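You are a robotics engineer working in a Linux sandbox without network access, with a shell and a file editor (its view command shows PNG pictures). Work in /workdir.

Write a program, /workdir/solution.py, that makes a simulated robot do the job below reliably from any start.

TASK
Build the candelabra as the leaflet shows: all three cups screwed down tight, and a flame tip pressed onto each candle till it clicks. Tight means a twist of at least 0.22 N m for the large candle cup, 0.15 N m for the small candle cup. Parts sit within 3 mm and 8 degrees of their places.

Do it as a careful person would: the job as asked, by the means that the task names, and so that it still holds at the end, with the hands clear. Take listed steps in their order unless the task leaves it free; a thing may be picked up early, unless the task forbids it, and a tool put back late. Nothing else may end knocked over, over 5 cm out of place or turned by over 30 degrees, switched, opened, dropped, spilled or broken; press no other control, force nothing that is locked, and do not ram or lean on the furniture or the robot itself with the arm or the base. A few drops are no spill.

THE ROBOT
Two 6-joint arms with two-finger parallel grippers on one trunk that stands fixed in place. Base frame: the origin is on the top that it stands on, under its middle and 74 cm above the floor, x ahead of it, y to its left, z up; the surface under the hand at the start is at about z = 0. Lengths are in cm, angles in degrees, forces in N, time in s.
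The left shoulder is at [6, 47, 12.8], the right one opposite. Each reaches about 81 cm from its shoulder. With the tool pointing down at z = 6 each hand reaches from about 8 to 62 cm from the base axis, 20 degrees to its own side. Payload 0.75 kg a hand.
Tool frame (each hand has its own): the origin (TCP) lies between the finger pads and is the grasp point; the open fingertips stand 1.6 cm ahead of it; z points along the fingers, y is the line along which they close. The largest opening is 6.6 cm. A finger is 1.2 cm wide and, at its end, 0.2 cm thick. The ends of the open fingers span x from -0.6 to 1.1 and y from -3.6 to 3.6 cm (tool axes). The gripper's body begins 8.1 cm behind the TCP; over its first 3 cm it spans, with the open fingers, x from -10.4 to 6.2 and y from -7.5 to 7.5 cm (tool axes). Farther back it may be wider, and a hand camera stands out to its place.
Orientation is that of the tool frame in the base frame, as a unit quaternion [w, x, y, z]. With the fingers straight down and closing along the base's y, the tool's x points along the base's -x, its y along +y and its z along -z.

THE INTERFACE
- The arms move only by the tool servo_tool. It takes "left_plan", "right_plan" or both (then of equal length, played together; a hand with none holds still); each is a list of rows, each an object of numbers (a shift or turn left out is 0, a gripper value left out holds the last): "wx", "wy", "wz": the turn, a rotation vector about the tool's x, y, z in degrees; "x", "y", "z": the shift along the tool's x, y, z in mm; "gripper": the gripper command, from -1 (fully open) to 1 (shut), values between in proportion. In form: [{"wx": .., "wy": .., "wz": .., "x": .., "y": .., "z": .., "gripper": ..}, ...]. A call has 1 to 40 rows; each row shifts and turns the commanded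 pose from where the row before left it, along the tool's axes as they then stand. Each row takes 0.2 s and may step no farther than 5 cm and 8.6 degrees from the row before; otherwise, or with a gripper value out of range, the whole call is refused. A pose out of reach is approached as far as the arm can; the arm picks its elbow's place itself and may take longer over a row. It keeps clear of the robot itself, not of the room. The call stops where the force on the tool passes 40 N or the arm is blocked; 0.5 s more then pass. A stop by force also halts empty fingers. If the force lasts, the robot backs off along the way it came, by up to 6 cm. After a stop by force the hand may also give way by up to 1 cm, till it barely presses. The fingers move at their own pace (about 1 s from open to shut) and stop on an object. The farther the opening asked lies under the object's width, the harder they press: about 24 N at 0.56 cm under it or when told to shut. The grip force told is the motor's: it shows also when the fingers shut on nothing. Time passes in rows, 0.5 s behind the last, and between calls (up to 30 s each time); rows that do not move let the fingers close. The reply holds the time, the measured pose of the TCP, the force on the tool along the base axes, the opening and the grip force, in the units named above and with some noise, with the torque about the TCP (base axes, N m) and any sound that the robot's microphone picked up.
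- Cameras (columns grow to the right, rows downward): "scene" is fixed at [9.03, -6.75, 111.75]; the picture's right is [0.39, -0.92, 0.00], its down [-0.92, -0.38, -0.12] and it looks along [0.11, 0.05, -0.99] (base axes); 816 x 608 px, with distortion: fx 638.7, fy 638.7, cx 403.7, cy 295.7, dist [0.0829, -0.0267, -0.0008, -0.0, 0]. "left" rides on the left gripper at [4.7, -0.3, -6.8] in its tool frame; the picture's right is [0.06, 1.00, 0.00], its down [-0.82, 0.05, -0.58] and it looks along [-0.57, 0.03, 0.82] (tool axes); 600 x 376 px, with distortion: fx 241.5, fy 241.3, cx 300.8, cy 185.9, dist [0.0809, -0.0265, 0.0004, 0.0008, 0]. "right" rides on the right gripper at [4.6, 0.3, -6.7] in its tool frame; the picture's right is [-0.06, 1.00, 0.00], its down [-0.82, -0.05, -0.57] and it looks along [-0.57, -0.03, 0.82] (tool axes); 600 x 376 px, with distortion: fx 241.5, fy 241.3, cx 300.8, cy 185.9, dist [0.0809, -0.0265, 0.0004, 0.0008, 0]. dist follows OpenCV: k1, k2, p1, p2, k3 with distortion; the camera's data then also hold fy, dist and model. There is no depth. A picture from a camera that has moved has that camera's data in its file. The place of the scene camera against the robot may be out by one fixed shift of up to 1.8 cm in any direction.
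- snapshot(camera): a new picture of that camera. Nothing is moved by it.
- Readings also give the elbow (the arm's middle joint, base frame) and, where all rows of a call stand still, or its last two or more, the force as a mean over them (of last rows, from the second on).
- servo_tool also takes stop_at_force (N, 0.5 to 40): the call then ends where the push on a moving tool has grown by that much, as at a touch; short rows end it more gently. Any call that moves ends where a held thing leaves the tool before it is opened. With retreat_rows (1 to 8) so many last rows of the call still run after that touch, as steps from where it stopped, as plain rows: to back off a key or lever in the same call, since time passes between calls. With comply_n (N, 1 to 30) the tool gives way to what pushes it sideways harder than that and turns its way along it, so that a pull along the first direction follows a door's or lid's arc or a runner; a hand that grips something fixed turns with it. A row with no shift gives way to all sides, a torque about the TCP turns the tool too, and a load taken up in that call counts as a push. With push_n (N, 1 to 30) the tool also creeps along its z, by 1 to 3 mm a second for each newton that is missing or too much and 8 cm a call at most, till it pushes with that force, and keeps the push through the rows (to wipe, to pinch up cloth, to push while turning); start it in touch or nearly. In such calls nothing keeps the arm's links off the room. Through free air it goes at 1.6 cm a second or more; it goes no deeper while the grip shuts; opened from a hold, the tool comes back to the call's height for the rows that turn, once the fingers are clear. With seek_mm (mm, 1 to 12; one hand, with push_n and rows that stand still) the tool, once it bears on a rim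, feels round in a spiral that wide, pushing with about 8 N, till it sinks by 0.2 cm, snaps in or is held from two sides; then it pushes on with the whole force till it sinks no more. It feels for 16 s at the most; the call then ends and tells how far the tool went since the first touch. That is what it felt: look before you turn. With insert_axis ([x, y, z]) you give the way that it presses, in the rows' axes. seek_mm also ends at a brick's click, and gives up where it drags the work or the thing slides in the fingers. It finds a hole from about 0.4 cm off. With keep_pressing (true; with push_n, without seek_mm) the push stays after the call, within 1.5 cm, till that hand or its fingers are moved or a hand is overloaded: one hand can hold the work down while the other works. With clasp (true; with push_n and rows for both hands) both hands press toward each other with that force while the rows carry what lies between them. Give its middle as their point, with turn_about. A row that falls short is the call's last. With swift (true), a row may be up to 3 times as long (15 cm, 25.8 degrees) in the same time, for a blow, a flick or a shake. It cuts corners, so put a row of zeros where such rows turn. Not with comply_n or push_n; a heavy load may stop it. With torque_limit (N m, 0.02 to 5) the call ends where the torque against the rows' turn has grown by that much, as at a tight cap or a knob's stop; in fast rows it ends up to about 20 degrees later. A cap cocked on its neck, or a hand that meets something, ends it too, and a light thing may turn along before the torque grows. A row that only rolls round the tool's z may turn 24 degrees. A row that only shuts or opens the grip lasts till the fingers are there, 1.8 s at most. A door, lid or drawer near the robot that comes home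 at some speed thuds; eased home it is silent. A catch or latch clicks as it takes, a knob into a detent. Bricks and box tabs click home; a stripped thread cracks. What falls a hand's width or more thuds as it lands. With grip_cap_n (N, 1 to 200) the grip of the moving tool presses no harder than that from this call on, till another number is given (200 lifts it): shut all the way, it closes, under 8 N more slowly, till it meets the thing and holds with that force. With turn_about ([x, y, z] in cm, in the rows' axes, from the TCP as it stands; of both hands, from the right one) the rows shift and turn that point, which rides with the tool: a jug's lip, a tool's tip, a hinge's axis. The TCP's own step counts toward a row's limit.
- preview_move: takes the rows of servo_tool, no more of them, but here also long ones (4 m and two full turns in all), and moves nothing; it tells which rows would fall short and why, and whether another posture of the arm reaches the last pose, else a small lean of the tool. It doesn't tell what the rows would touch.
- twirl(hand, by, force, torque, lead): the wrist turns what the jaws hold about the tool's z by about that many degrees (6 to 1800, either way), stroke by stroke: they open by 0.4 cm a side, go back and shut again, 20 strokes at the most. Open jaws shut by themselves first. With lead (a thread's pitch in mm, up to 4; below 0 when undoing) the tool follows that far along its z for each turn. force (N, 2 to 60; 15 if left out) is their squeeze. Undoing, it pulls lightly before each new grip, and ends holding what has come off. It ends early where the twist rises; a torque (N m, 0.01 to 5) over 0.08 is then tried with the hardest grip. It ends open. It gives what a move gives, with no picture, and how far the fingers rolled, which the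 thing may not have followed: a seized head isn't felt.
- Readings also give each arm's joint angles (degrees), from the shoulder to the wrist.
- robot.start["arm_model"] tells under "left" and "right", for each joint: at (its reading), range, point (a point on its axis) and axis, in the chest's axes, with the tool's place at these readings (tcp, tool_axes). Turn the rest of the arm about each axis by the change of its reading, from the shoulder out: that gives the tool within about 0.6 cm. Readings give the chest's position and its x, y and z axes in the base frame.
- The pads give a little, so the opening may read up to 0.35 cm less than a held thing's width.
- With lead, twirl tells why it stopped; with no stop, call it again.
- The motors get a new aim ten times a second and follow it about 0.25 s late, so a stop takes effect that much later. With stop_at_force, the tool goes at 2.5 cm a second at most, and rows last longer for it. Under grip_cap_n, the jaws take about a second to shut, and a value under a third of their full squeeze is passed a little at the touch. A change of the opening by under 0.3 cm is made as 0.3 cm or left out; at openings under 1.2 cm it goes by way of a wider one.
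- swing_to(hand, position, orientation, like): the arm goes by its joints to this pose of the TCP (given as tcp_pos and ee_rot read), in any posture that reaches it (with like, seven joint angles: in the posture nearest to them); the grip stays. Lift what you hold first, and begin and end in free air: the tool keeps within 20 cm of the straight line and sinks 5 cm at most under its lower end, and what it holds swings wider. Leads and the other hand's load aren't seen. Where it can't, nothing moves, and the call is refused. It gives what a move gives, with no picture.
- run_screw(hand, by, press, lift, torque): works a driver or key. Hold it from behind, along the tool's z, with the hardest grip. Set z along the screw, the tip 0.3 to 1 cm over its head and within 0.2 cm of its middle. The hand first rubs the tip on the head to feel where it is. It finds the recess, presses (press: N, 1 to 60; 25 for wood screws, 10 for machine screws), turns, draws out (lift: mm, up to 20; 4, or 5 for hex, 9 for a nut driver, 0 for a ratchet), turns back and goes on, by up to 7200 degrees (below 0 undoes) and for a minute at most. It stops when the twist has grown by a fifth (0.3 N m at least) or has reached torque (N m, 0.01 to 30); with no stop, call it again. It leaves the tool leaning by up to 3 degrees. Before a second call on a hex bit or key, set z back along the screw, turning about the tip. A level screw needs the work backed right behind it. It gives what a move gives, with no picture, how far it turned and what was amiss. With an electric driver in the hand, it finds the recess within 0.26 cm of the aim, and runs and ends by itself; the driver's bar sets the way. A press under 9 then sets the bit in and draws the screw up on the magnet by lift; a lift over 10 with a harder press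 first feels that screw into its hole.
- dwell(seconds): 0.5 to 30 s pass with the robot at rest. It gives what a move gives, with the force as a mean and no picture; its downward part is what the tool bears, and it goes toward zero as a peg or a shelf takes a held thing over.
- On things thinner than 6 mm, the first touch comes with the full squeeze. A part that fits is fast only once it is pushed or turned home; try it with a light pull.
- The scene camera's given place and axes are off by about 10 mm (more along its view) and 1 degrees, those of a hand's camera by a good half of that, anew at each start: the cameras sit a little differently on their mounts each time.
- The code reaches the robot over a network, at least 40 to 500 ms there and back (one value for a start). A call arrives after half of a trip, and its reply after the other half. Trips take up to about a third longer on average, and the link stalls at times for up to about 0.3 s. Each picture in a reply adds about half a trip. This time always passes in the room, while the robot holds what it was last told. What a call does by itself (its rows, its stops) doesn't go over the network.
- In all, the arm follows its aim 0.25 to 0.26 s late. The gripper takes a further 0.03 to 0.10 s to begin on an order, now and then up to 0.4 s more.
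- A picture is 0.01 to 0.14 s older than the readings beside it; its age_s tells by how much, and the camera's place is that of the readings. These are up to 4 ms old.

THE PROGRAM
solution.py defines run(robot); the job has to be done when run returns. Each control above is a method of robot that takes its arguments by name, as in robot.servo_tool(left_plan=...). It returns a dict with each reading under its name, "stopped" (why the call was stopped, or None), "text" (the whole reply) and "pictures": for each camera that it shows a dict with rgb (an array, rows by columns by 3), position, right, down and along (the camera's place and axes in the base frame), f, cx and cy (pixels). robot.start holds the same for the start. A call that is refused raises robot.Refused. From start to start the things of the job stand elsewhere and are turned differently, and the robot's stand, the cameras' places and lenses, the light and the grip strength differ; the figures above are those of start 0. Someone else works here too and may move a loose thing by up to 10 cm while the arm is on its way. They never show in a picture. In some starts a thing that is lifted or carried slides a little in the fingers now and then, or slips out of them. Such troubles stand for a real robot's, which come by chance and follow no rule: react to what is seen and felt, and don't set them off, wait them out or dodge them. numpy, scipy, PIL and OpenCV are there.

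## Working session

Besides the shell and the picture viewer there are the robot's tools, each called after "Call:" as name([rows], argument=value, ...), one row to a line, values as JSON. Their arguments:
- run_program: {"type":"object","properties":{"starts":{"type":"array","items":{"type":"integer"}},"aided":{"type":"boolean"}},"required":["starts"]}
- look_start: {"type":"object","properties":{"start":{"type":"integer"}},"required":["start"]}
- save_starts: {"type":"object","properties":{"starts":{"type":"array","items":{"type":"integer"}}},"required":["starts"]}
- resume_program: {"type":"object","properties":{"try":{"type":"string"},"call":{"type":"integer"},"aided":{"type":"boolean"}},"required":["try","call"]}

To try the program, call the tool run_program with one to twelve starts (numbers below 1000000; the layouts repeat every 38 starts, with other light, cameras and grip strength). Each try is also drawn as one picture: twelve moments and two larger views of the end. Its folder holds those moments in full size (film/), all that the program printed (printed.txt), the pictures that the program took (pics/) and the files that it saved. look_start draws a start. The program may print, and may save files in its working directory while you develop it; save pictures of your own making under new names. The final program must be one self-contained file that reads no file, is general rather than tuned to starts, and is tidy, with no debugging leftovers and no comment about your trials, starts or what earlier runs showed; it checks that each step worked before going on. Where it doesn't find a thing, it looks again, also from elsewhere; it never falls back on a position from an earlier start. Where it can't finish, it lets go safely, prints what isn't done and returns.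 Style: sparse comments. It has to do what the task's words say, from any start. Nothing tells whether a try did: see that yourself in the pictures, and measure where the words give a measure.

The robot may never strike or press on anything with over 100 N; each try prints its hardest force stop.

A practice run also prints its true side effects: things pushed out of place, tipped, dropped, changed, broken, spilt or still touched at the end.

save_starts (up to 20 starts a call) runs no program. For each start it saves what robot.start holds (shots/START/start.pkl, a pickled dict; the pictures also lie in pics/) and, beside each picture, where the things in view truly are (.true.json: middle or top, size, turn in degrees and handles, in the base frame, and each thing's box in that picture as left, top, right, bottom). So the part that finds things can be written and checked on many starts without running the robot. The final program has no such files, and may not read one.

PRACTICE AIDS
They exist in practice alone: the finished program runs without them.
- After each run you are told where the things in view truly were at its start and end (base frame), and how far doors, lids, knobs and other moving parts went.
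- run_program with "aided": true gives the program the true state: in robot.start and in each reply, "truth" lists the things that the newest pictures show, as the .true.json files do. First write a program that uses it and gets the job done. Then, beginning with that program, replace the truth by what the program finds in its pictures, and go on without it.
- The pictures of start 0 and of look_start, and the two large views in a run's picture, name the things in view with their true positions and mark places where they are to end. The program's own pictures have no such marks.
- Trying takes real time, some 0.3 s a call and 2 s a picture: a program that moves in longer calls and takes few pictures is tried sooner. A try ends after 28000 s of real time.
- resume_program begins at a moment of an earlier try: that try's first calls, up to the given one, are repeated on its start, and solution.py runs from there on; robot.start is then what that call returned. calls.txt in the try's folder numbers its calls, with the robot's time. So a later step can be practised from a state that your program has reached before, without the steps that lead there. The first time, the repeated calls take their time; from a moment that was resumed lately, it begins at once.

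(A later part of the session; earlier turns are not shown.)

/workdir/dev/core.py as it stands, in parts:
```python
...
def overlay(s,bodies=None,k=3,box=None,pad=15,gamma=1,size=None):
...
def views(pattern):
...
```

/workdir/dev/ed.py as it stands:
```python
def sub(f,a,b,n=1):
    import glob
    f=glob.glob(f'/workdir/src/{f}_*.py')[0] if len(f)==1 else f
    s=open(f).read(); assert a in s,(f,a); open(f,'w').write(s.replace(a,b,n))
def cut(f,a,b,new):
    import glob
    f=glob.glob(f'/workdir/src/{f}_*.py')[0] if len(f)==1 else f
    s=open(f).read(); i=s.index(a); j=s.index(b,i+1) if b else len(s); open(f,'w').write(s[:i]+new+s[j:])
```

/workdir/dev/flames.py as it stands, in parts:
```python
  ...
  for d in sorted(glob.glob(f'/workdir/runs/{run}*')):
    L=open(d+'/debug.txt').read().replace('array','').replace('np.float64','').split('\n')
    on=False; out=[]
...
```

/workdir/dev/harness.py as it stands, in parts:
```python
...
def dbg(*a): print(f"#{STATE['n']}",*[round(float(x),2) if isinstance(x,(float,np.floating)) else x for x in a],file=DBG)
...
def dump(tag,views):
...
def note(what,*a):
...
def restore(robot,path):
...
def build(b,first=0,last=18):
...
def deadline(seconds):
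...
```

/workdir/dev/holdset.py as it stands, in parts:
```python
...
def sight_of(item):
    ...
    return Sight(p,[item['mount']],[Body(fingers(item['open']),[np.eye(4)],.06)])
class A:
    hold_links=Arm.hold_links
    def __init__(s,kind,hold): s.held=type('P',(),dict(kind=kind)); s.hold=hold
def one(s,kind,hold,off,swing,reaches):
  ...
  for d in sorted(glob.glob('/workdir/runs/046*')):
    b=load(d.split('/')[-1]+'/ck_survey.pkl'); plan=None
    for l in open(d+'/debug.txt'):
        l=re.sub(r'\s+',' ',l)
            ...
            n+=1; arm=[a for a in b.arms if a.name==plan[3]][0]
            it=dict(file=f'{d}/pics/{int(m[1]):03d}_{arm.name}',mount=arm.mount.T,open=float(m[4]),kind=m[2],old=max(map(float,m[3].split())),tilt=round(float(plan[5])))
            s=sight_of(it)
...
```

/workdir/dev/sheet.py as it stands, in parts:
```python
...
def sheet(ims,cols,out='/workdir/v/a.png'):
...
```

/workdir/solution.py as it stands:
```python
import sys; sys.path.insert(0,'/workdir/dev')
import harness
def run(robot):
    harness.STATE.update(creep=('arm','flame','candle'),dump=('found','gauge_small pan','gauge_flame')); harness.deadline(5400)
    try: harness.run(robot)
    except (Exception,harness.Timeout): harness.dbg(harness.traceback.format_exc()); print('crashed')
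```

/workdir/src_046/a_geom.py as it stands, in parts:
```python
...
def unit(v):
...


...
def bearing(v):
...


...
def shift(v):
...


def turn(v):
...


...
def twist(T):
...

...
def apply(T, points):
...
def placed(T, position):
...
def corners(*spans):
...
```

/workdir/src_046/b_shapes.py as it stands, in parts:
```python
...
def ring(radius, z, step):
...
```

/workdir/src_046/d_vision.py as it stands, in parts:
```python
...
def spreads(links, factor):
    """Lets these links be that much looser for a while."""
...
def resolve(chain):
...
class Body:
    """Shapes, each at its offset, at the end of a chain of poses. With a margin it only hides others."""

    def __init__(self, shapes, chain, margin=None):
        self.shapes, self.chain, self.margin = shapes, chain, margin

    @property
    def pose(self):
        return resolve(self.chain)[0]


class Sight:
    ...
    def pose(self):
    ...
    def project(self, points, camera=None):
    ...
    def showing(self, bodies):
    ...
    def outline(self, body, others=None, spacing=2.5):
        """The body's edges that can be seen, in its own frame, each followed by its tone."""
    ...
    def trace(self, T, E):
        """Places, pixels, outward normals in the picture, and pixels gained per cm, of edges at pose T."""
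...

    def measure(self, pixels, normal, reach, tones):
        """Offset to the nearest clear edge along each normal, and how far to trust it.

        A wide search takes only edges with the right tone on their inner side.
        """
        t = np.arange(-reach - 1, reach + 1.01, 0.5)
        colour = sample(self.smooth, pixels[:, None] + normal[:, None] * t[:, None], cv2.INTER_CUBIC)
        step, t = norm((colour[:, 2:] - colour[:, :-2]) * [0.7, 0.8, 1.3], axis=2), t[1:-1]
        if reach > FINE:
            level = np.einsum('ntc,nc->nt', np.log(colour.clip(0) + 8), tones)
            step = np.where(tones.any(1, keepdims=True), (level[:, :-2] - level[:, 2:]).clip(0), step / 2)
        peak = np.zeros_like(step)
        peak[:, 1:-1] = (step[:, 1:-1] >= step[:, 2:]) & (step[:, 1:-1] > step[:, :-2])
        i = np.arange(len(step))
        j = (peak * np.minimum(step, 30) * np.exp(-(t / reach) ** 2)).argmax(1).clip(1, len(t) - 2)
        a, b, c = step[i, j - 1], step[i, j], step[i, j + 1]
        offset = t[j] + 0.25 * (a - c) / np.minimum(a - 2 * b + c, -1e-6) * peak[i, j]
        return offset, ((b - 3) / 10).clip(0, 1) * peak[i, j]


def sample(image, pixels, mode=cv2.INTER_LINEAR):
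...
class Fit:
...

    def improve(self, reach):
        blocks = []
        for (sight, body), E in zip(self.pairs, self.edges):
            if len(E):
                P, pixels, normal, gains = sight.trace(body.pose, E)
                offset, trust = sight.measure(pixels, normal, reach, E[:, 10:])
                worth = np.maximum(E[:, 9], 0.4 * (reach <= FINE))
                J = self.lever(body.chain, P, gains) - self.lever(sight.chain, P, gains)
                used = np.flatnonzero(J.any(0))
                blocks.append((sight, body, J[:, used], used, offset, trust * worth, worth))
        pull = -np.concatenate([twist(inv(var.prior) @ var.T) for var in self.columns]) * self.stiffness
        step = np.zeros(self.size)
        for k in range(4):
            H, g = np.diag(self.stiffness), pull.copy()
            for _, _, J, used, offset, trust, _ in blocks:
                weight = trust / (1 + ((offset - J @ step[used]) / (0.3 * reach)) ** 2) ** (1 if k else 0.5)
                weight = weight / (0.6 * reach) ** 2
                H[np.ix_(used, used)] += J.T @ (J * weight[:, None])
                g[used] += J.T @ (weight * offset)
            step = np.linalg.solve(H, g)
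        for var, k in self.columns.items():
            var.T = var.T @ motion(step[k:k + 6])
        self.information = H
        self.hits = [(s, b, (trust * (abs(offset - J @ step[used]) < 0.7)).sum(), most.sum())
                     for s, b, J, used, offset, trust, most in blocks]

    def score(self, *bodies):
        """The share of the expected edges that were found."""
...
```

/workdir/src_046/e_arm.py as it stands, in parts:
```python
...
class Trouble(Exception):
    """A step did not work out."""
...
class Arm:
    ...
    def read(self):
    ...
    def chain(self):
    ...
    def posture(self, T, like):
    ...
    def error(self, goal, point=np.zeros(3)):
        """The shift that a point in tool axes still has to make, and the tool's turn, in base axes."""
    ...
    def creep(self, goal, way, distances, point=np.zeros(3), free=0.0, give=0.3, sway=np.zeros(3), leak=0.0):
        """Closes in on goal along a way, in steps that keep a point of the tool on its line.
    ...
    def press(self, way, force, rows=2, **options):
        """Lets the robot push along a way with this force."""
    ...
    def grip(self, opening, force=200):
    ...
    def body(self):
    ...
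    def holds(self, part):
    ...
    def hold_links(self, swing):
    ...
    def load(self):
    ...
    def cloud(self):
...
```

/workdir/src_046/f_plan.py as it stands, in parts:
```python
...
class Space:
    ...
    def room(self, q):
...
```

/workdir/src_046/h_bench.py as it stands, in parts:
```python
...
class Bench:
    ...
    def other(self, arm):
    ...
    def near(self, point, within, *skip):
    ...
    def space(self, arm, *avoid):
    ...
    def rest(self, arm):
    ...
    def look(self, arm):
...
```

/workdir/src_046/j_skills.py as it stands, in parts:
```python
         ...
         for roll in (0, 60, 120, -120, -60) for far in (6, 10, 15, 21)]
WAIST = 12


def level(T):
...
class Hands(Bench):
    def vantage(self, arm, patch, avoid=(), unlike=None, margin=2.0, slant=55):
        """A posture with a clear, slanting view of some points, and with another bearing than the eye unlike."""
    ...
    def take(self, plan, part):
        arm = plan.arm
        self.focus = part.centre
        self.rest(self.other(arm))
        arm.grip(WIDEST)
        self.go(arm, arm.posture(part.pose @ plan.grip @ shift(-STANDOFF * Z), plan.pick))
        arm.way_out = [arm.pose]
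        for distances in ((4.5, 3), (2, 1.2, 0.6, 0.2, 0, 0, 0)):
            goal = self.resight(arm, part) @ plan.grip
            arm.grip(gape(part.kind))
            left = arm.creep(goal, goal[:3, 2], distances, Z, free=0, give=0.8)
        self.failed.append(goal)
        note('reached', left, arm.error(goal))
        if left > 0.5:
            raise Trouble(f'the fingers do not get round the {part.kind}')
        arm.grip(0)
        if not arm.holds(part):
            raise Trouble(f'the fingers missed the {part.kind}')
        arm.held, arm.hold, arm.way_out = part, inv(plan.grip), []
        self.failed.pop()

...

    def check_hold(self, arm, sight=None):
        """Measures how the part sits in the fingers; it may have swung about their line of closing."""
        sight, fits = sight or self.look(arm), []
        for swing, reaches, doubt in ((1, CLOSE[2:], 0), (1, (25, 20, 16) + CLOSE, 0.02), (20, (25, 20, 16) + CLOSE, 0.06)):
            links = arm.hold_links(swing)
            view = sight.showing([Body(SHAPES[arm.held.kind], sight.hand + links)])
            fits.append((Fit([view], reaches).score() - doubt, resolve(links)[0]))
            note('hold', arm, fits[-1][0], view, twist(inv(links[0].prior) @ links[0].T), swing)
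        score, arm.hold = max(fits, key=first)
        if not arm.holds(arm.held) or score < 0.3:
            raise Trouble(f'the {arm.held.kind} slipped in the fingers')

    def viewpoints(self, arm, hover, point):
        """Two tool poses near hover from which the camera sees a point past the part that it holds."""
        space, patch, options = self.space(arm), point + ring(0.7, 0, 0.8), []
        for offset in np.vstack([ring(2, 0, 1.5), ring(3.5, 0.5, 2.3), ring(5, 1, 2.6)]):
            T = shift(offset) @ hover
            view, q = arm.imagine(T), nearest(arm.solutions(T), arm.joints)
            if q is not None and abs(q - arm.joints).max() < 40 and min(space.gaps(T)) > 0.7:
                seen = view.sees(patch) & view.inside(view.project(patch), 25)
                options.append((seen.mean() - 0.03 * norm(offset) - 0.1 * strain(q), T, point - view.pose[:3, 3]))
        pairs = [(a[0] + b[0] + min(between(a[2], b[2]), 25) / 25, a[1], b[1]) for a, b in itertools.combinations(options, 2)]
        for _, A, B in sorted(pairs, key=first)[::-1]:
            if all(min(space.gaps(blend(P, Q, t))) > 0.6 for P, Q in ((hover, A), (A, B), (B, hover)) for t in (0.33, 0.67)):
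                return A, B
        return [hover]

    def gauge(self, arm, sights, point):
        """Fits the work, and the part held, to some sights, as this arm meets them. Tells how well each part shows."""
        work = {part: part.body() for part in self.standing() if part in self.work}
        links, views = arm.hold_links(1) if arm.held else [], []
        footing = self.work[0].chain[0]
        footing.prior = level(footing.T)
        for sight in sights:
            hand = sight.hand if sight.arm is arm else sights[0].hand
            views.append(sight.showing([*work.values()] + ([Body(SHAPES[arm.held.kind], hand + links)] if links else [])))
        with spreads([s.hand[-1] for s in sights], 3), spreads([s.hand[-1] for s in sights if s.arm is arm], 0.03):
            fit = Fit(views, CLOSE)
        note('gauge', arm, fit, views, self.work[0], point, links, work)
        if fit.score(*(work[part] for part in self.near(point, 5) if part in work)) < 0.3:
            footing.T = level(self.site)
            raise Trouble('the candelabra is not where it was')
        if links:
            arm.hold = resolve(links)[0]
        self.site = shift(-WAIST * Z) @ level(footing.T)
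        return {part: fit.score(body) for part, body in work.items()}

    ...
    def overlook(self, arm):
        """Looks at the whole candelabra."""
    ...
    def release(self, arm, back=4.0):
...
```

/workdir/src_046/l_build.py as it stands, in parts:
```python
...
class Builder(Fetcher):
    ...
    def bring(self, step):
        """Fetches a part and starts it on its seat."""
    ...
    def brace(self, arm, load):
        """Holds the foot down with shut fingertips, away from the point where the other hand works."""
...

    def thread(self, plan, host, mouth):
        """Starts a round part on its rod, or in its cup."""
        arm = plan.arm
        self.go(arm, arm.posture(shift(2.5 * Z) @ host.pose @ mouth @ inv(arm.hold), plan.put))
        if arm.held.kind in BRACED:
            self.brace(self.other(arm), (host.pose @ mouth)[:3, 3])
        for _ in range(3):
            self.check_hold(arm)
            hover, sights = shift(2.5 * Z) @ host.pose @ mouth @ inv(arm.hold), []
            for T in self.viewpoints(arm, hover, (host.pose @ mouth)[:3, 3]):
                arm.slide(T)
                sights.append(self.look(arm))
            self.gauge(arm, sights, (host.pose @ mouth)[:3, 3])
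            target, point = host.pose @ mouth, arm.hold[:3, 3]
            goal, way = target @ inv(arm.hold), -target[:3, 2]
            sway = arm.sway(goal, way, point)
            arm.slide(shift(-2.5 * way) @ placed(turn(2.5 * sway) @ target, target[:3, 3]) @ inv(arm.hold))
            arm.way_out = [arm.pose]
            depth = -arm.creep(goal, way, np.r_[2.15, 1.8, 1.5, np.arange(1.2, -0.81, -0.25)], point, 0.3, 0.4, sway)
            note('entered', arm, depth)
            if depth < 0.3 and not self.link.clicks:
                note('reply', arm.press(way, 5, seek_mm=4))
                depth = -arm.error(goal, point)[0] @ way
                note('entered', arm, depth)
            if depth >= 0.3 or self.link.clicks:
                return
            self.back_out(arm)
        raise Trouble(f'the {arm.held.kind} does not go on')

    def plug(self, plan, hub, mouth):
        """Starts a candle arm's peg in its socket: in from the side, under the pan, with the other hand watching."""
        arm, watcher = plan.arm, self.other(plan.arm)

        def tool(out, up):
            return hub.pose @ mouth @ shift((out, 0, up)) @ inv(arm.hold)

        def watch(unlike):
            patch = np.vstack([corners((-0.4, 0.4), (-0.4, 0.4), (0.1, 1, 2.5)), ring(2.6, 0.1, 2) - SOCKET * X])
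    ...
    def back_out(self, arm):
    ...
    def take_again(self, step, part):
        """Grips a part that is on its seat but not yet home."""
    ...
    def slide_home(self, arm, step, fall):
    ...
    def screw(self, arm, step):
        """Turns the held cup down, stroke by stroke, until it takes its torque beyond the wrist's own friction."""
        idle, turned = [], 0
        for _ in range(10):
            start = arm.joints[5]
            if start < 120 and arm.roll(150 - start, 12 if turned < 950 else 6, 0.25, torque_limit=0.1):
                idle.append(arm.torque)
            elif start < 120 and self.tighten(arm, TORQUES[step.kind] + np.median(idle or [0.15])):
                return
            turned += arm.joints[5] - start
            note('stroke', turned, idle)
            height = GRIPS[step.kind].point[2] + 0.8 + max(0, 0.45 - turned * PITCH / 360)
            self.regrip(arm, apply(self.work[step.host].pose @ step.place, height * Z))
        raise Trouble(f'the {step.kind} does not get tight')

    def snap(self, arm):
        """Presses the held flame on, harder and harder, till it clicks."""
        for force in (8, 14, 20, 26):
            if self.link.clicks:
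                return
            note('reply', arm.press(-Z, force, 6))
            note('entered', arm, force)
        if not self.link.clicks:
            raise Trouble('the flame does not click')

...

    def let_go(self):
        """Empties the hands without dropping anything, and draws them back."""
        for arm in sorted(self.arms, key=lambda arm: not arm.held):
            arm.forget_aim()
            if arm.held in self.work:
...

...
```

```bash
cd /workdir; ls runs/046_start100/pics | grep png | sort -n | sed -n '20,40p' | tr '\n' ' '; echo; grep snapshot runs/046_start100/calls.txt | sed -n '18,38p' | cut -d' ' -f1 | tr '\n' ' '; echo; grep " hold " runs/046_start100/debug.txt | head -5 | cut -c1-30
```

```text
048_right.png 051_right.png 053_right.png 056_right.png 058_right.png 061_right.png 067_right.png 072_right.png 088_right.png 091_right.png 104_right.png 109_left.png 114_left.png 129_left.png 133_left.png 136_left.png 139_left.png 181_left.png 187_right.png 191_right.png 206_right.png 
40 42 44 46 48 52 56 70 72 84 88 92 106 109 112 115 153 158 162 176 179 
#70 hold foot [0.9  0.9  0.84]
#72 hold foot [0.85 0.82 0.8 ]
#106 hold vase [0.6  0.58 0.54
#109 hold vase [0.64 0.63 0.58
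#176 hold bead [0.83 0.79 0.74
```

```bash
cd /workdir; for r in 100 93; do ls runs/046_start$r/pics | grep -c png;  grep -c snapshot runs/046_start$r/calls.txt; done;  ls runs/046_start100/pics | grep png | sort -n | head -22 | tr '\n' ' '; ls runs/046_start100/pics | grep png | sort -n | tail -5 | tr '\n' ' '; echo;  grep snapshot runs/046_start100/calls.txt | head -20| cut -d' ' -f1 | tr '\n' ' '; grep snapshot runs/046_start100/calls.txt | tail -5| cut -d' ' -f1 | tr '\n' ' '; cut -d' ' -f4 runs/046_start100/calls.txt | sort | uniq -c; df -h /workdir | tail -1
```

```text
177
174
236
233
000_left.png 000_right.png 000_scene.png 006_left.png 009_left.png 011_left.png 014_left.png 016_left.png 019_left.png 021_left.png 024_left.png 026_left.png 029_left.png 031_left.png 036_right.png 038_right.png 041_right.png 043_right.png 046_right.png 048_right.png 051_right.png 053_right.png 1260_right.png 1264_right.png 1266_right.png 1268_right.png 1271_right.png 
5 7 9 11 13 15 17 19 21 23 25 28 30 32 34 36 38 40 42 44 1195 1199 1201 1203 1206      13 dwell
   1021 servo_tool
    174 snapshot
/dev/vda        252G  9.5G   72G  12% /
```

```bash
cd /workdir; python3 - <<'E'
import sys; sys.path.insert(0,'dev')
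from ed import *
f='dev/holdset.py'
sub(f,"class A:","""def picmap(d):
    P=sorted((f for f in glob.glob(d+'/pics/*.png') if '/000_' not in f),key=lambda f:int(f.split('/')[-1].split('_')[0]))
    return dict(zip([int(l.split()[0]) for l in open(d+'/calls.txt') if 'snapshot' in l],[p[:-4] for p in P]))
class A:""")
sub(f,"plan=None\n","plan=None; PM=picmap(d)\n")
sub(f,"file=f'{d}/pics/{int(m[1]):03d}_{arm.name}'","file=PM[int(m[1])]")
E
time python3 dev/holdset.py
```

```text
vase 22 old [0.56 0.6  0.65] new [0.55 0.61 0.66] dev [ 0.    0.   -0.14] [0.13 0.01 0.12]
bead 22 old [0.69 0.73 0.77] new [0.71 0.72 0.76] dev [ 0.05 -0.   -0.04] [0.07 0.   0.08]
upper column 22 old [0.77 0.8  0.83] new [0.78 0.8  0.84] dev [ 0.03 -0.   -0.14] [0.08 0.   0.09]
large pan 24 old [0.35 0.47 0.57] new [0.48 0.52 0.87] dev [-0.03  0.   -0.25] [0.15 0.01 0.19]
small pan 44 old [0.44 0.47 0.56] new [0.71 0.82 0.88] dev [ 0.01  0.   -0.21] [0.1  0.01 0.18]
large cup 43 old [0.24 0.43 0.75] new [0.67 0.7  0.77] dev [-0.05  0.   -0.24] [0.11 0.01 0.13]
small cup 58 old [0.37 0.58 0.71] new [0.53 0.6  0.71] dev [-0.02 -0.   -0.22] [0.11 0.01 0.12]
candle 64 old [0.53 0.61 0.86] new [0.55 0.61 0.86] dev [ 0.05 -0.01 -0.24] [0.16 0.02 0.15]
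flame 54 old [0.48 0.62 0.82] new [0.52 0.67 0.82] dev [-0.04  0.01 -0.06] [0.16 0.01 0.13]
real	1m54.146s
user	1m46.970s
sys	0m0.563s
```

```bash
cd /workdir; cat > /tmp/b.py <<'E'
import sys; sys.path.insert(0,'/workdir/dev')
from holdset import *
I=pickle.load(open('/workdir/dev/holdset.pkl','rb')); ims=[]
for kind in ('large pan','large cup','small cup','flame','vase','candle'):
    J=sorted([i for i in I if i['kind']==kind],key=lambda i:i['score'])
    for i in (J[0],J[2],J[len(J)//2],J[-1]):
        s=sight_of(i); ims.append(lab(overlay(s.showing([Body(SHAPES[kind],[i['hold']])]),size=330,pad=8),f"{i['score']:.2f} t{i['tilt']} r{i['roll']}"))
sheet(ims,6)
E
python3 /tmp/b.py
```

```text
(no output)
```

View /workdir/v/a.png

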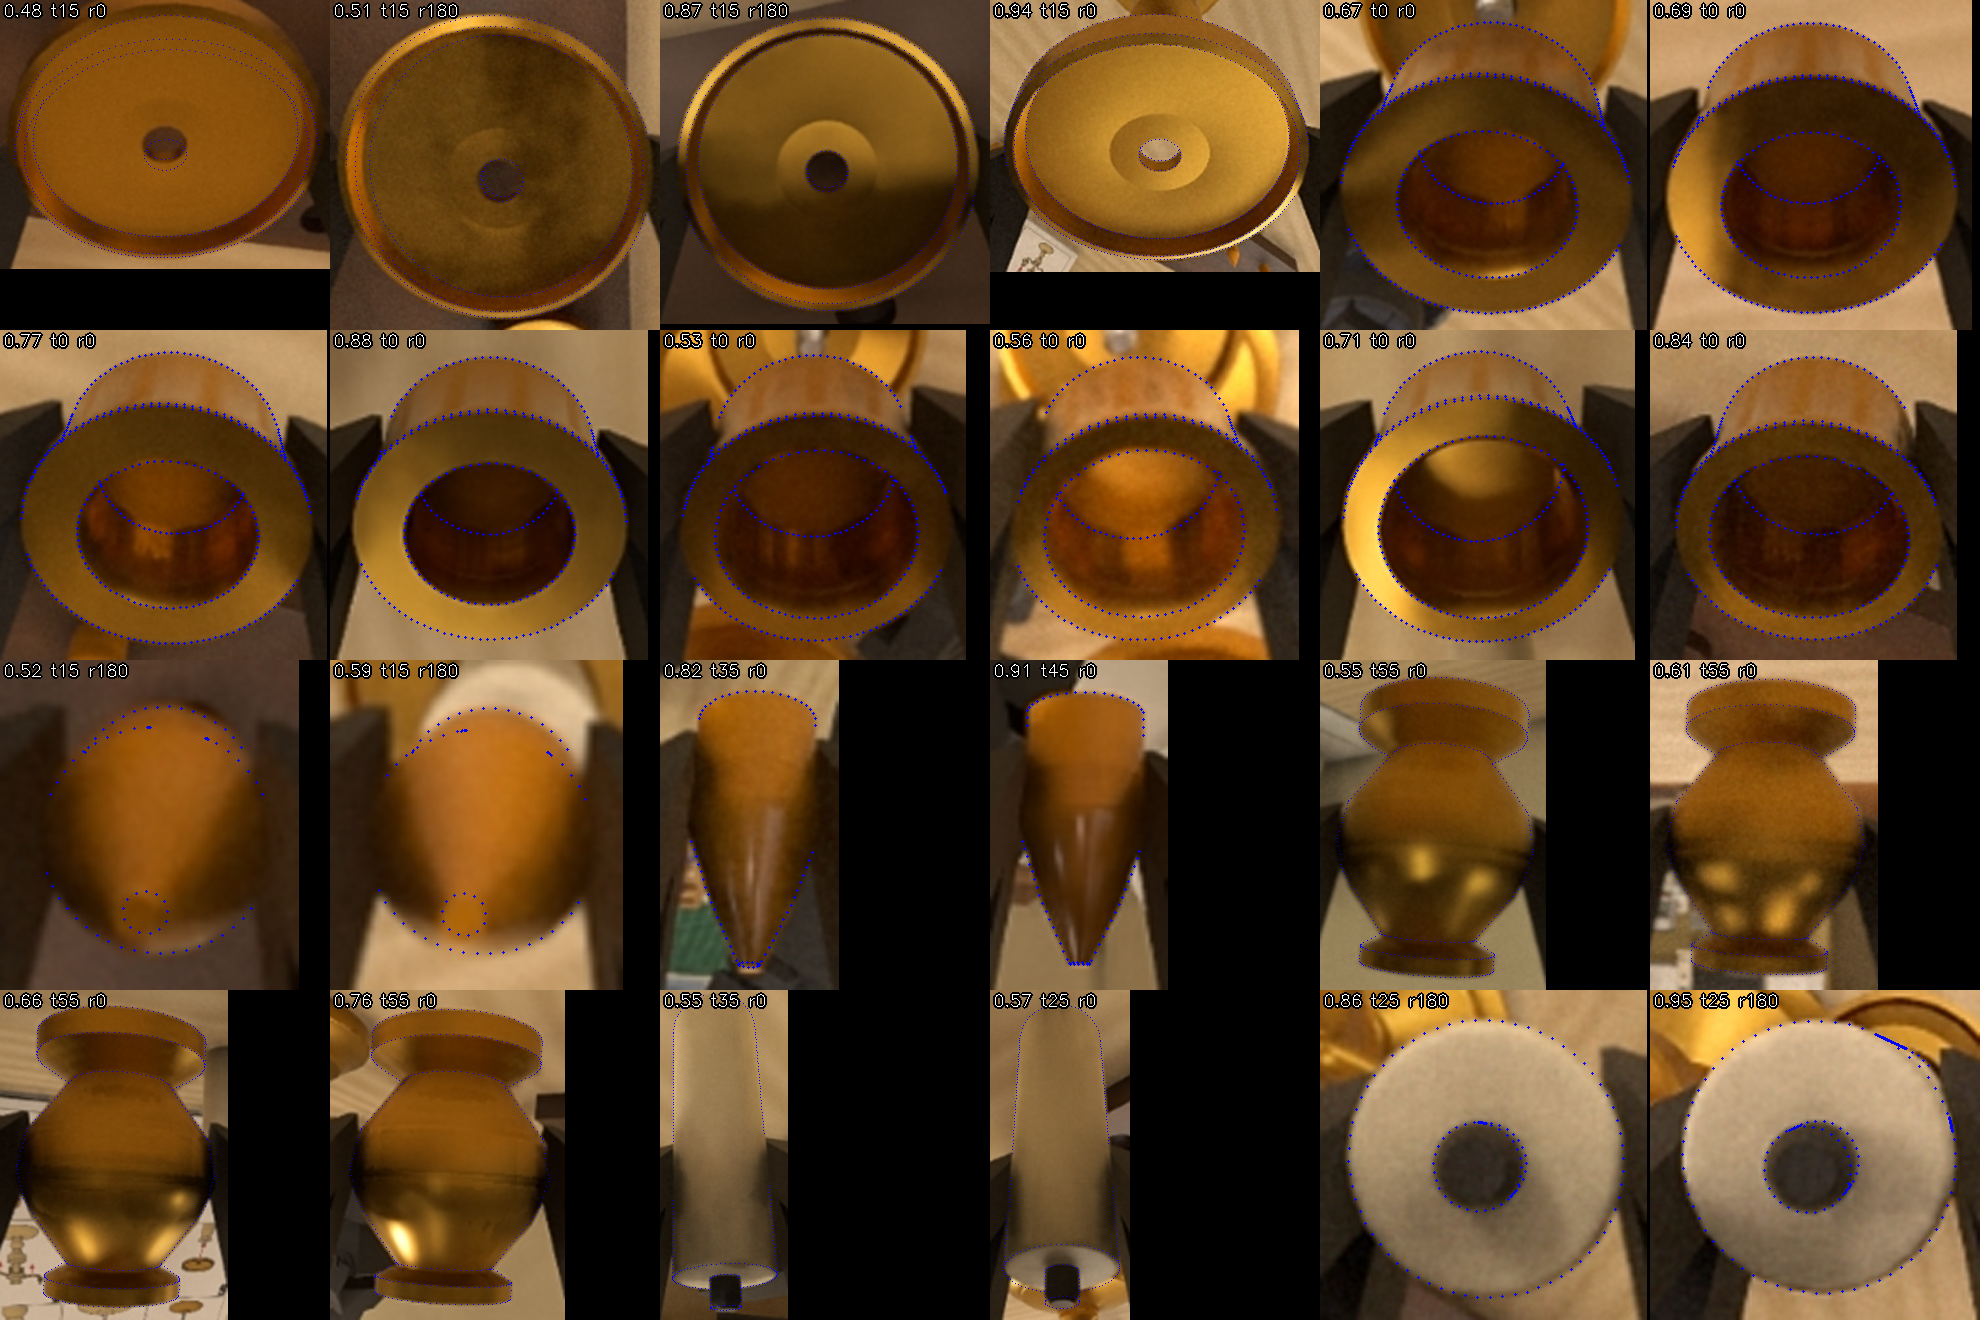

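```bash
cd /workdir; python3 - <<'E'
import sys; sys.path.insert(0,'dev')
from ed import *
sub('d',"    def measure(self, pixels",'''    def scan(self, body, moves, count):
        """Those shifts of a body, out of a grid of them, at which most of its edges meet edges in the picture."""
        P, _, normal, _ = self.trace(body.pose, self.outline(body, spacing=4))
        pixels = self.project(P + moves.reshape(-1, 1, 3))
        contrast = norm(sample(self.smooth, pixels + normal) - sample(self.smooth, pixels - normal), axis=2)
        support = np.minimum(contrast, 20).mean(1).reshape(moves.shape[:-1])
        peaks = support == ndimage.maximum_filter(support, 5)
        return moves[peaks][np.argsort(-support[peaks])[:count]]

    def measure(self, pixels''')
E
cat > /tmp/b.py <<'E'
import sys; sys.path.insert(0,'/workdir/dev')
from holdset import *
I=pickle.load(open('/workdir/dev/holdset.pkl','rb')); rng=np.random.default_rng(0)
SL=corners(np.arange(-.8,.81,.04),[0],np.arange(-.8,.81,.04)).reshape(41,41,3)
t=time.time(); out=collections.defaultdict(list)
for i in I:
    s=sight_of(i); k=i['kind']
    H=shift(rng.uniform(-.3,.3,3)*[1,0,1])@i['nominal']
    b=Body(SHAPES[k],[H]); moves=s.showing([b]).scan(b,SL,4)
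    R=[one(s,k,shift(m)@H,0*Z,1,(3,2,1.5,1.5,1.5))[:2] for m in moves]
    j=np.argmax([r[0] for r in R]); sc,T=R[j]
    d=norm(apply(T,GRIPS[k].point)-apply(i['hold'],GRIPS[k].point)); out[k].append((sc,sc-i['score'],d,j,i['tilt']*(1 if i['roll']==0 else -1)))
    if sc>i['score']: i.update(score=sc,hold=T)
print((time.time()-t)/len(I))
for k,v in out.items():
    v=np.array(v); print(k,np.percentile(v[:,0],[0,10,50]),'rank',np.bincount(v[:,3].astype(int)),'dist',np.percentile(v[:,2],[50,90]),[tuple(r.round(2)) for r in v if r[2]>.15].__str__().replace('np.float64',''))
pickle.dump(I,open('/workdir/dev/holdset.pkl','wb'))
E
python3 /tmp/b.py
```

```text
0.11481288809951912
vase [0.55 0.61 0.66] rank [21  0  1] dist [0. 0.] []
bead [0.71 0.72 0.76] rank [20  2] dist [0.01 0.01] []
upper column [0.78 0.81 0.84] rank [19  3] dist [0. 0.] []
large pan [0.48 0.78 0.87] rank [22  1  1] dist [0.   0.32] [((0.85), (0.04), (1.32), (1.0), (135.0)), ((0.77), (0.29), (0.39), (0.0), (15.0)), ((0.87), (0.34), (0.38), (0.0), (15.0)), ((0.82), (0.31), (0.2), (0.0), (-15.0))]
large cup [0.67 0.7  0.76] rank [36  7] dist [0.   0.01] []
small pan [0.71 0.82 0.88] rank [43  1] dist [0. 0.] []
small cup [0.53 0.6  0.72] rank [54  3  1] dist [0. 0.] []
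candle [0.55 0.6  0.86] rank [52  8  4] dist [0.01 0.03] []
flame [0.53 0.68 0.82] rank [33 16  4  1] dist [0.01 0.06] []
```

```bash
cd /workdir; cat > /tmp/b.py <<'E'
import sys; sys.path.insert(0,'/workdir/dev')
from holdset import *
I=pickle.load(open('/workdir/dev/holdset.pkl','rb')); out=collections.defaultdict(list); PM={}
for i in I:
    d=i['file'].split('/pics')[0]
    if d not in PM: PM[d]=({v:k for k,v in picmap(d).items()},[(int(m[1]),float(m[2])) for l in open(d+'/debug.txt') if (m:=re.match(r'#(\d+) reached (\S+)',l))])
    n=PM[d][0][i['file']]; n0,left=[r for r in PM[d][1] if r[0]<n][-1]; k=i['kind']
    if n-n0<9 and i['tilt']<90:
        dev=apply(i['hold'],GRIPS[k].point)-apply(i['nominal'],GRIPS[k].point)-left*Z
        out[k+(f" {i['tilt']} {i['roll']}" if k=='flame' else '')].append(dev)
for k,v in out.items(): print(k,len(v),np.mean(v,0),np.std(v,0))
E
python3 /tmp/b.py
```

```text
vase 11 [-0.    0.   -0.04] [0.12 0.01 0.04]
bead 11 [ 0.05 -0.   -0.01] [0.07 0.   0.07]
upper column 11 [ 0.03  0.   -0.06] [0.08 0.01 0.06]
large pan 11 [-0.01 -0.   -0.24] [0.16 0.   0.17]
large cup 23 [-0.06  0.   -0.04] [0.1  0.01 0.08]
small pan 22 [ 0.01  0.   -0.09] [0.1  0.01 0.16]
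small cup 29 [-0.02 -0.   -0.03] [0.11 0.01 0.05]
candle 32 [ 0.05 -0.01 -0.15] [0.15 0.02 0.12]
flame 15 180 4 [ 0.04  0.02 -0.04] [0.22 0.01 0.07]
flame 15 0 4 [-0.21  0.    0.11] [0.21 0.01 0.03]
flame 45 0 12 [-0.    0.01  0.02] [0.06 0.01 0.12]
flame 35 0 4 [-0.07  0.01  0.13] [0.1  0.01 0.05]
flame 45 180 1 [ 0.08 -0.01 -0.09] [0. 0. 0.]
flame 35 180 2 [ 0.02  0.   -0.  ] [0.04 0.   0.02]
```

```bash
cd /workdir; python3 - <<'E'
import sys; sys.path.insert(0,'dev')
from ed import *
sub('d','''    """Shapes, each at its offset, at the end of a chain of poses. With a margin it only hides others."""

    def __init__(self, shapes, chain, margin=None):
        self.shapes, self.chain, self.margin = shapes, chain, margin
''','''    """Shapes, each at its offset, at the end of a chain of poses. With a margin it only hides others.

    Its edges are not sought farther than reach pixels from where they are expected.
    """

    def __init__(self, shapes, chain, margin=None, reach=99):
        self.shapes, self.chain, self.margin, self.reach = shapes, chain, margin, reach
''')
sub('d',"    def improve(self, reach):","    def improve(self, widest):")
sub('d',"""                P, pixels, normal, gains = sight.trace(body.pose, E)
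                offset, trust = sight.measure(pixels, normal, reach, E[:, 10:])""","""                P, pixels, normal, gains = sight.trace(body.pose, E)
                reach = min(widest, body.reach)
                offset, trust = sight.measure(pixels, normal, reach, E[:, 10:])""")
sub('d',"            for _, _, J, used, offset, trust, _ in blocks:\n","            for _, body, J, used, offset, trust, _ in blocks:\n                reach = min(widest, body.reach)\n")
sub('j',"WAIST = 12\n","WAIST = 12\nSLIDES = corners(np.linspace(-0.8, 0.8, 41), [0], np.linspace(-0.8, 0.8, 41)).reshape(41, 41, 3)\n")
cut('j',"    def check_hold(","    def viewpoints(",'''    def check_hold(self, arm, sight=None):
        """Measures how the part sits in the fingers; it may have slid, or swung about their line of closing."""
        sight, shapes, axes, fits = sight or self.look(arm), SHAPES[arm.held.kind], arm.pose[:3, :3], []
        body = Body(shapes, sight.hand + [arm.hold])
        slides = sight.showing([body]).scan(body, SLIDES @ axes.T, 4) @ axes
        trials = [(slide, 1, CLOSE[4:], 0.05 * norm(slide)) for slide in [0 * Z, *slides]]
        trials += [(0 * Z, swing, (25, 20, 16) + CLOSE, doubt) for swing, doubt in ((1, 0.04), (20, 0.06))]
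        for slide, swing, reaches, doubt in trials:
            links = arm.hold_links(swing)
            links[0].T = links[0].T @ shift(slide)
            view = sight.showing([Body(shapes, sight.hand + links)])
            fits.append((Fit([view], reaches).score() - doubt, resolve(links)[0]))
            note('hold', arm, fits[-1][0], view, twist(inv(links[0].prior) @ links[0].T), swing)
        score, arm.hold = max(fits, key=first)
        if not arm.holds(arm.held) or score < 0.3:
            raise Trouble(f'the {arm.held.kind} slipped in the fingers')

''')
sub('j',"arm.held, arm.hold, arm.way_out = part, inv(plan.grip), []","arm.held, arm.hold, arm.way_out = part, shift(left * Z) @ inv(plan.grip), []")
sub('j',"def gauge(self, arm, sights, point):","def gauge(self, arm, sights, point, doubtful=None):")
sub('j',"""            hand = sight.hand if sight.arm is arm else sights[0].hand
            views.append(sight.showing([*work.values()] + ([Body(SHAPES[arm.held.kind], hand + links)] if links else [])))
""","""            hand, reach = (sight.hand, 3) if sight.arm is arm else (sights[0].hand, 99)
            held = [Body(SHAPES[arm.held.kind], hand + links, reach=reach)] if links else []
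            views.append(sight.showing([*work.values(), *held]))
""")
sub('j',"for part in self.near(point, 5) if part in work))","for part in self.near(point, 5, doubtful) if part in work))")
E
sed -n 1,60p src/h_bench.py; grep -h CONFIRM runs/046*/debug.txt | sed -E 's/ +/ /g; s/\[ /[/' | python3 -c "
import sys,re,collections,numpy as np
D=collections.defaultdict(list)
for l in sys.stdin:
    m=re.match(r'#\d+ CONFIRM ([a-z ]+) ([\d.]+) \[(.*?)\]',l); D[m[1]].append((float(m[2]),float(m[3].split()[2])))
for k,v in D.items(): v=np.array(v); print(k,len(v),np.percentile(v[:,0],[0,10,50]),np.percentile(v[:,1],[0,50,100]))"
```

```text
# ---------------------------------------------------------------- the bench: what is where

# Where the left hand looks from: x, y, z, heading, tilt. The right hand mirrors it.
SURVEY = [(33, 29, 26, 105, 0), (28, 30, 26, 90, 0), (39, 34, 22, 45, 30), (44, 21, 28, 0, 0), (22, 20, 26, -45, 40),
          (30, 24, 26, -75, 0), (33, 11, 26, -90, 0), (38, 20, 26, -105, 35), (33, 42, 22, -135, 0),
          (42, 54, 22, -120, 0), (28, 21, 26, 165, 15)]
REST = (27, 45, 24, -30, 0)


def pillar(x, y, radius, low, high):
    return np.vstack([ring(radius, z, 1.5) for z in np.arange(low, high, 1.5)]) + [x, y, 0]


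STAND = np.vstack([pillar(0, 0, 4.8, 0.5, 12), pillar(0, 0, 3, 12, 65)]
                  + [pillar(6, y, radius, 1, high) for y in (47, -47) for radius, high in ((11, 2), (7.5, 22))])
UNSEEN = np.vstack([corners(range(8, 48, 2), range(-22, 22, 2), [20]), corners(range(53, 70, 2), range(-40, 40, 2), [10, 18, 26])])


def station(arm, x, y, z, heading, tilt):
    return max(arm.solutions(placed(pointing(heading * arm.side, tilt), (x, y * arm.side, z))), key=lambda q: q[4])


KIT = ['vase', 'bead', 'hub', 'upper column', 'large pan', 'large cup'] + ['arm', 'small pan', 'small cup'] * 2 \
    + ['candle', 'flame'] * 3
GRID_SHAPE = 80, 134
GRID = corners(*map(range, GRID_SHAPE), [0]) - [6, 70, 0]


def find_foot(sights, extra=()):
    large = [spot for sight in sights for spot in brass_spots(sight) if spot.area > 55 and spot.place[0] < 52]
    spots = max(grouped(large, 9), key=len, default=[])
    if len(spots) < 2:
        return None
    foot = Part('foot', shift(np.median([spot.place for spot in spots], 0) * [1, 1, 0]))
    plate = Body(SHAPES['foot'][:1], foot.chain)
    Fit([spot.sight.showing([plate]) for spot in spots] + list(extra), (35, 30, 25, 20, 15, 10, 8, 6, 4))
    return foot


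def align(arms, sights):
    """Sets the joints' offsets roughly, so that the brass spots of all sights fall on each other."""
    spots = [spot for sight in sights for spot in brass_spots(sight) if not spot.clipped and spot.area < 35]
    joints = [pair for arm in arms for pair in zip(arm.offsets, AXES)]

    def places(angles):
        for (offset, axis), angle in zip(joints, angles):
            offset.T = turn(axis * angle)
        return np.array([spot.sight.on_plane(spot.middle, 2)[:2] for spot in spots])

    def cost(angles, blur):
        P = start + np.tensordot(angles, slopes, 1)
        width = scatter[:, None] + scatter + blur ** 2
        density = apart * np.exp(-((P[:, None] - P) ** 2).sum(2) / (2 * width)) / width
        return angles @ angles / 8 - np.log(0.02 + density.sum(1)).sum()

    angles = np.zeros(len(joints))
    start = places(angles)
    slopes = np.array([places(step) - start for step in np.eye(len(joints))])
    scatter = np.array([0.5 * (spot.steep ** -2 - 1) + (spot.far / 100) ** 2 for spot in spots])
    apart = np.array([[a.sight is not b.sight for b in spots] for a in spots])
vase 11 [0.47 0.56 0.65] [0.02 0.05 0.08]
bead 11 [0.67 0.68 0.75] [0.   0.04 0.09]
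hub 11 [0.65 0.66 0.78] [0.01 0.13 0.16]
upper column 11 [0.63 0.74 0.82] [-0.02  0.04  0.11]
large pan 11 [0.62 0.63 0.7 ] [-0.06  0.    0.1 ]
large cup 11 [0.67 0.7  0.8 ] [0.01 0.03 0.08]
arm 22 [0.6   0.651 0.725] [-0.05  0.06  0.12]
small pan 22 [0.56  0.574 0.665] [-0.29 -0.04  0.14]
small cup 21 [0.45 0.57 0.77] [-0.25 -0.01  0.04]
candle 30 [0.67  0.69  0.765] [-0.14  0.01  0.09]
flame 25 [0.58 0.63 0.77] [-0.21 -0.01  0.13]
```

```bash
cd /workdir; python3 - <<'E'
import sys; sys.path.insert(0,'dev')
from ed import *
cut('l',"    def thread(","    def plug(",'''    def sight_seat(self, arm, host, mouth):
        """Measures the held part against its seat from two sides. Returns the level direction of view."""
        self.check_hold(arm)
        point, sights = (host.pose @ mouth)[:3, 3], []
        for T in self.viewpoints(arm, shift(2.5 * Z) @ host.pose @ mouth @ inv(arm.hold), point):
            arm.slide(T)
            sights.append(self.look(arm))
        self.check_hold(arm, sights[-1])
        self.gauge(arm, sights, point)
        return unit(sum(point - sight.pose[:3, 3] for sight in sights) * [1, 1, 0])

    def thread(self, plan, host, mouth):
        """Starts a round part on its rod, or in its cup; a flame goes right home."""
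        arm = plan.arm
        self.go(arm, arm.posture(shift(2.5 * Z) @ host.pose @ mouth @ inv(arm.hold), plan.put))
        if arm.held.kind in BRACED:
            self.brace(self.other(arm), (host.pose @ mouth)[:3, 3])
        for nudge in (0, 0.2, -0.2, 0):
            target = shift(nudge * self.sight_seat(arm, host, mouth)) @ host.pose @ mouth
            goal, way, point = target @ inv(arm.hold), -target[:3, 2], arm.hold[:3, 3]
            sway = arm.sway(goal, way, point)
            arm.slide(shift(-2.5 * way) @ placed(turn(2.5 * sway) @ target, target[:3, 3]) @ inv(arm.hold))
            arm.way_out = [arm.pose]
            note('hover', self, arm, host, mouth, goal, way, point, sway)
            depth = -arm.creep(goal, way, np.r_[2.15, 1.8, 1.5, np.arange(1.2, -0.81, -0.25)], point, 0.3, 0.4, sway)
            note('entered', arm, depth)
            if depth < 0.45 and not self.link.clicks:
                note('reply', arm.press(way, 5, seek_mm=4))
                depth = -arm.error(goal, point)[0] @ way
                note('entered', arm, depth)
            if self.snap(arm, depth) if arm.held.kind == 'flame' else depth >= 0.35:
                return
            self.back_out(arm)
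        raise Trouble(f'the {arm.held.kind} does not go on')

    def snap(self, arm, depth):
        """Presses a flame that has started on its wick, harder and harder. True once it has clicked."""
        for force in (8, 14, 20, 26):
            if depth > 0.25 and not self.link.clicks:
                note('reply', arm.press(-Z, force, 6))
                note('entered', arm, force)
        return self.link.clicks > 0

''')
cut('l','''    def snap(self, arm):
        """Presses the held flame on''',"    def let_go(",'''    def inspect(self, arm, step, part, unlike=None):
        """How far over its place a part shows, or None if it does not show there."""
        link = part.chain[-1]
        link.T = link.prior = nominal = placed(link.prior, step.place[:3, 3])
        patch = apply(part.pose, CLOUDS[part.kind].clip(None, [99, 99, 2.5 + 4 * (part.kind == 'arm')])[::7])
        if self.space(arm).room(arm.joints) > 2:
            arm.grip(WIDEST)
        self.go(arm, self.vantage(arm, part.centre + 1.3 * (patch - part.centre), unlike=unlike))
        arm.grip(WIDEST)
        sight, best = self.look(arm), (0, nominal)
        with spreads([link], np.array([1, 1, 10, 2, 2, 1])):
            for height in np.arange(0, step.lead, 0.5):
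                link.T = link.prior = nominal @ shift(height * Z)
                best = max(best, (self.gauge(arm, [sight], part.centre, part).get(part, 0), link.T), key=first)
                if best[0] > 0.55:
                    break
        score, link.T = best
        link.prior, error = nominal, twist(inv(nominal) @ link.T)
        note('confirm', part, score, error)
        return error[2] if score > 0.4 else None

    def is_home(self, arm, step, part):
        """Looks whether a part sits in its place, and looks again from another side if it seems not to."""
        if step.kind in ('hub', *TORQUES):
            self.overlook(arm)
        heights = []
        for count in range(2):
            height = self.inspect(arm, step, part, arm.last_sight.pose[:3, 3] if count else None)
            if height is not None and height < 0.22:
                return part.fast or step.kind not in TORQUES
            if height is not None:
                heights.append(part.chain[-1].T)
        if not heights:
            self.work.remove(part)
            self.parts.remove(part)
            raise Trouble(f'the {part.kind} is not on its seat')
        part.chain[-1].T = part.chain[-1].prior = heights[-1]
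        return False

    def fit(self, number):
        """Does one step of the leaflet, or what is left of it."""
        step, arm = STEPS[number - 1], self.arms[int(self.site[1, 3] < 0)]
        self.link.clicks = 0
        if len(self.work) == number:
            arm, fall = self.bring(step)
        elif step.kind == 'flame' or self.is_home(arm, step, self.work[number]):
            return
        else:
            arm, fall = self.take_again(step, self.work[number])
        if step.kind in TORQUES:
            self.screw(arm, step)
        elif step.kind != 'flame':
            self.slide_home(arm, step, fall)
        self.release(arm)
        self.back_out(self.other(arm))
        self.rest(self.other(arm))
        if step.kind != 'flame' and not self.is_home(arm, step, self.work[number]):
            raise Trouble(f'the {step.kind} sits too high')

''')
sub('l',"""np.median(idle or [0.15])):
                return""","""np.median(idle or [0.15])):
                arm.held.fast = True
                return""")
E
grep -h " entered " runs/046*/debug.txt >/dev/null; python3 - <<'E'
import re,glob,collections
D=collections.defaultdict(list)
for d in sorted(glob.glob('/workdir/runs/046*')):
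    for l in open(d+'/debug.txt'):
        if m:=re.match(r'#\d+ PLAN ([a-z ]+) \[',l): k=m[1]; D[k].append([])
        if m:=re.match(r'#\d+ entered (\S+)',l): D[k][-1].append(m[1])
for k,v in D.items():
    if k not in('flame','arm','foot'): print(k,' '.join('>'.join(x) for x in v if x))
E
```

```text
vase -0.18>6.65 0.81 0.08>5.64 0.75 0.0>7.0 0.55 -0.21>0.68 0.58 0.82 0.77 0.66
bead 0.72 0.82 0.72 0.86 0.8 0.81 0.72 0.61 0.66 0.84 0.54
hub 0.59 0.79 0.75 -0.17>6.27 0.05>6.48 0.49 0.73 -0.11>6.93 0.04>7.57 0.06>6.88 0.83
upper column 0.79 0.68 0.6 0.87 0.82 0.87 0.12>7.05 0.76 0.68 0.92 0.8
large pan 0.78 0.66 0.74 0.87 0.86 0.83 0.73 0.27>1.79 0.76 0.62 0.8
large cup 0.41 0.4 0.51 0.44 0.43 0.61 0.63 0.53 0.34 0.44 0.63
small pan 0.57 0.35 0.81 0.64 0.59 0.81 0.75 0.84 0.86 0.75 0.82 0.83 0.99 0.81 0.69 0.6 0.94 0.54 0.62 0.92 0.82 0.78
small cup 0.51 0.72 0.7 0.67 0.64 0.68 0.68 0.56 0.73 0.75 0.51 0.46 0.6 0.7 0.7 0.31 0.66 0.66 0.52 0.61 0.44 0.45
candle 0.84 0.75 0.58 -0.06>1.72 0.74 0.86 0.72 0.76 0.69 0.77 0.76 0.82 -0.27>1.63 0.77 0.83 0.75 0.75 0.82 0.68 0.88 0.35 0.72 0.68 0.74 0.83 0.61 -0.08>0.17>-0.15>0.16>-0.07>0.12 -0.21>0.12 0.44 0.76 0.77 0.79
```

```bash
cd /workdir; python3 - <<'E'
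import sys; sys.path.insert(0,'dev')
from ed import *
sub('l',"            if depth < 0.45 and not self.link.clicks:","            if depth < (0.5 if flame else 0.3) and not self.link.clicks:")
sub('l',"if self.snap(arm, depth) if arm.held.kind == 'flame' else depth >= 0.35:","if self.snap(arm, depth) if flame else depth >= 0.3:")
sub('l','''a flame goes right home."""
        arm = plan.arm
''','''a flame goes right home."""
        arm, flame = plan.arm, plan.arm.held.kind == 'flame'
''')
sub('l',"            note('hover', self, arm, host, mouth, goal, way, point, sway)\n","")
E
cat > dev/exp_flame.py <<'E'
import sys,os; sys.path.insert(0,'/workdir/dev')
from harness import *
import harness
class Exp(Builder):
    def thread(self,plan,host,mouth):
        arm=plan.arm; w=self.other(arm)
        self.go(arm, arm.posture(shift(2.5 * Z) @ host.pose @ mouth @ inv(arm.hold), plan.put))
        patch=apply(host.pose@mouth,np.vstack([ring(1,z,1) for z in (-2,-.5,.5,1.5)]))
        swept=[apply(host.pose@mouth@shift(.3*Z)@inv(arm.hold)@inv(arm.pose),arm.cloud())]
        ray=self.sight_seat(arm,host,mouth); target=host.pose@mouth; goal,way,point=target@inv(arm.hold),-target[:3,2],arm.hold[:3,3]
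        sway=arm.sway(goal,way,point); arm.slide(shift(-2.5 * way) @ placed(turn(2.5 * sway) @ target, target[:3, 3]) @ inv(arm.hold)); up=arm.pose
        w.grip(WIDEST); self.go(w,self.vantage(w,patch,swept,target[:3,3]-9*ray))
        arm.creep(goal,way,[2.15,1.8,1.5,1.2,.95,.7,.45],point,.3,.4,sway)
        F=np.array([ray,np.cross(Z,ray),Z]); off=lambda:F@((arm.pose@arm.hold)[:3,3]-(host.pose@mouth)[:3,3])
        a=off(); H=arm.hold; S=[self.look(arm),self.look(w)]; t0=(host.pose@mouth)[:3,3]
        for _ in range(2): self.gauge(arm,S,t0)
        dbg('EXP model',10*a,'seen-model',10*(off()-a),'hold part',10*F@((arm.pose@arm.hold)[:3,3]-(arm.pose@H)[:3,3]),'angle',twist(inv(host.pose@mouth)@arm.pose@arm.hold)[3:],'watch',bearing(t0-S[1].pose[:3,3])-bearing(ray))
        arm.slide(up,pace=.7); self.rest(w); arm.hold=H
        super().thread(plan,host,mouth)
def run(robot):
    STATE.update(creep=('flame',),dump=('gauge_flame',),keep=False); deadline(2400)
    try:
        b=restore(robot,os.environ.get('CK') or open('/workdir/dev/ck.txt').read().strip()); b.__class__=Exp
        build(b,len(b.work))
    except (Exception,Timeout): dbg(traceback.format_exc()); print('crashed')
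E
cp dev/exp_flame.py solution.py; echo 046_start93/ck_15.pkl > dev/ck.txt; grep "CHECKPOINT 15" runs/046_start{93,97,95}/debug.txt
```

```text
runs/046_start93/debug.txt:#1391 CHECKPOINT 15 cpu 175.49 t 2422.5 15:38 MB 259
runs/046_start97/debug.txt:#1582 CHECKPOINT 15 cpu 183.01 t 2396.1 15:39 MB 259
runs/046_start95/debug.txt:#1404 CHECKPOINT 15 cpu 193.9 t 2421.0 15:38 MB 259
```

Call:
resume_program(try="046_start93", call=1391, aided=true)

```text
start 93: the program ran to its end; ended at 2593 s after 95 calls; force stops 0; side effects: none; picture: runs/047_start93/film.png
truly, at the start (base frame, cm): candelabra foot middle [14.1, -0.2, 9.9], turned -85.0 degrees; vase column middle [26.5, 23.5, 2.4], turned 114.0 degrees; column bead middle [43.1, -47.4, 1.0], turned -156.0 degrees; arm hub middle [15.7, 13.8, 1.4], turned -122.0 degrees; upper column middle [19.4, -36.9, 2.8], turned -56.0 degrees; large drip pan middle [31.7, -28.6, 2.6], turned -87.0 degrees; candle arm middle [16.0, 25.6, 0.7], turned 53.0 degrees; small drip pan middle [32.1, -37.1, 2.6], turned -87.0 degrees; candle arm middle [34.3, 3.7, 0.7], turned 106.0 degrees; small drip pan middle [31.3, -20.1, 2.6], turned -87.0 degrees; battery candle middle [45.4, -1.4, 3.4], turned 9.0 degrees; battery candle middle [39.9, -12.2, 3.4], turned 117.0 degrees; battery candle middle [12.3, -35.5, 3.4], turned 108.0 degrees; large candle cup middle [18.4, 42.5, 1.7], turned 32.0 degrees; small candle cup middle [46.5, -23.0, 1.7], turned 12.0 degrees; small candle cup middle [14.2, -26.4, 1.7], turned -43.0 degrees
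truly, at the end (base frame, cm): candelabra foot middle [22.8, -9.9, 9.9], turned -164.0 degrees; vase column middle [22.7, -9.9, 5.4], turned 9.0 degrees; column bead middle [22.8, -9.9, 8.8], turned 155.0 degrees; arm hub middle [22.8, -9.9, 11.2], turned 8.0 degrees; upper column middle [22.8, -9.9, 15.4], turned 96.0 degrees; large drip pan middle [22.8, -9.9, 18.7], turned 88.0 degrees; candle arm middle [27.8, -9.2, 13.5], turned 8.0 degrees; small drip pan middle [14.8, -11.2, 15.8], turned -155.0 degrees; candle arm middle [17.7, -10.7, 13.5], turned -172.0 degrees; small drip pan middle [30.7, -8.8, 15.8], turned -20.0 degrees; battery candle middle [30.9, -8.8, 20.7], turned 54.0 degrees; battery candle middle [14.6, -11.1, 20.7], turned 65.0 degrees; battery candle middle [22.7, -9.9, 23.6], turned -41.0 degrees; large candle cup middle [22.8, -9.9, 20.3], turned 88.0 degrees; small candle cup middle [30.8, -8.8, 17.4], turned -89.0 degrees; small candle cup middle [14.7, -11.1, 17.4], turned -18.0 degrees
crashed
```

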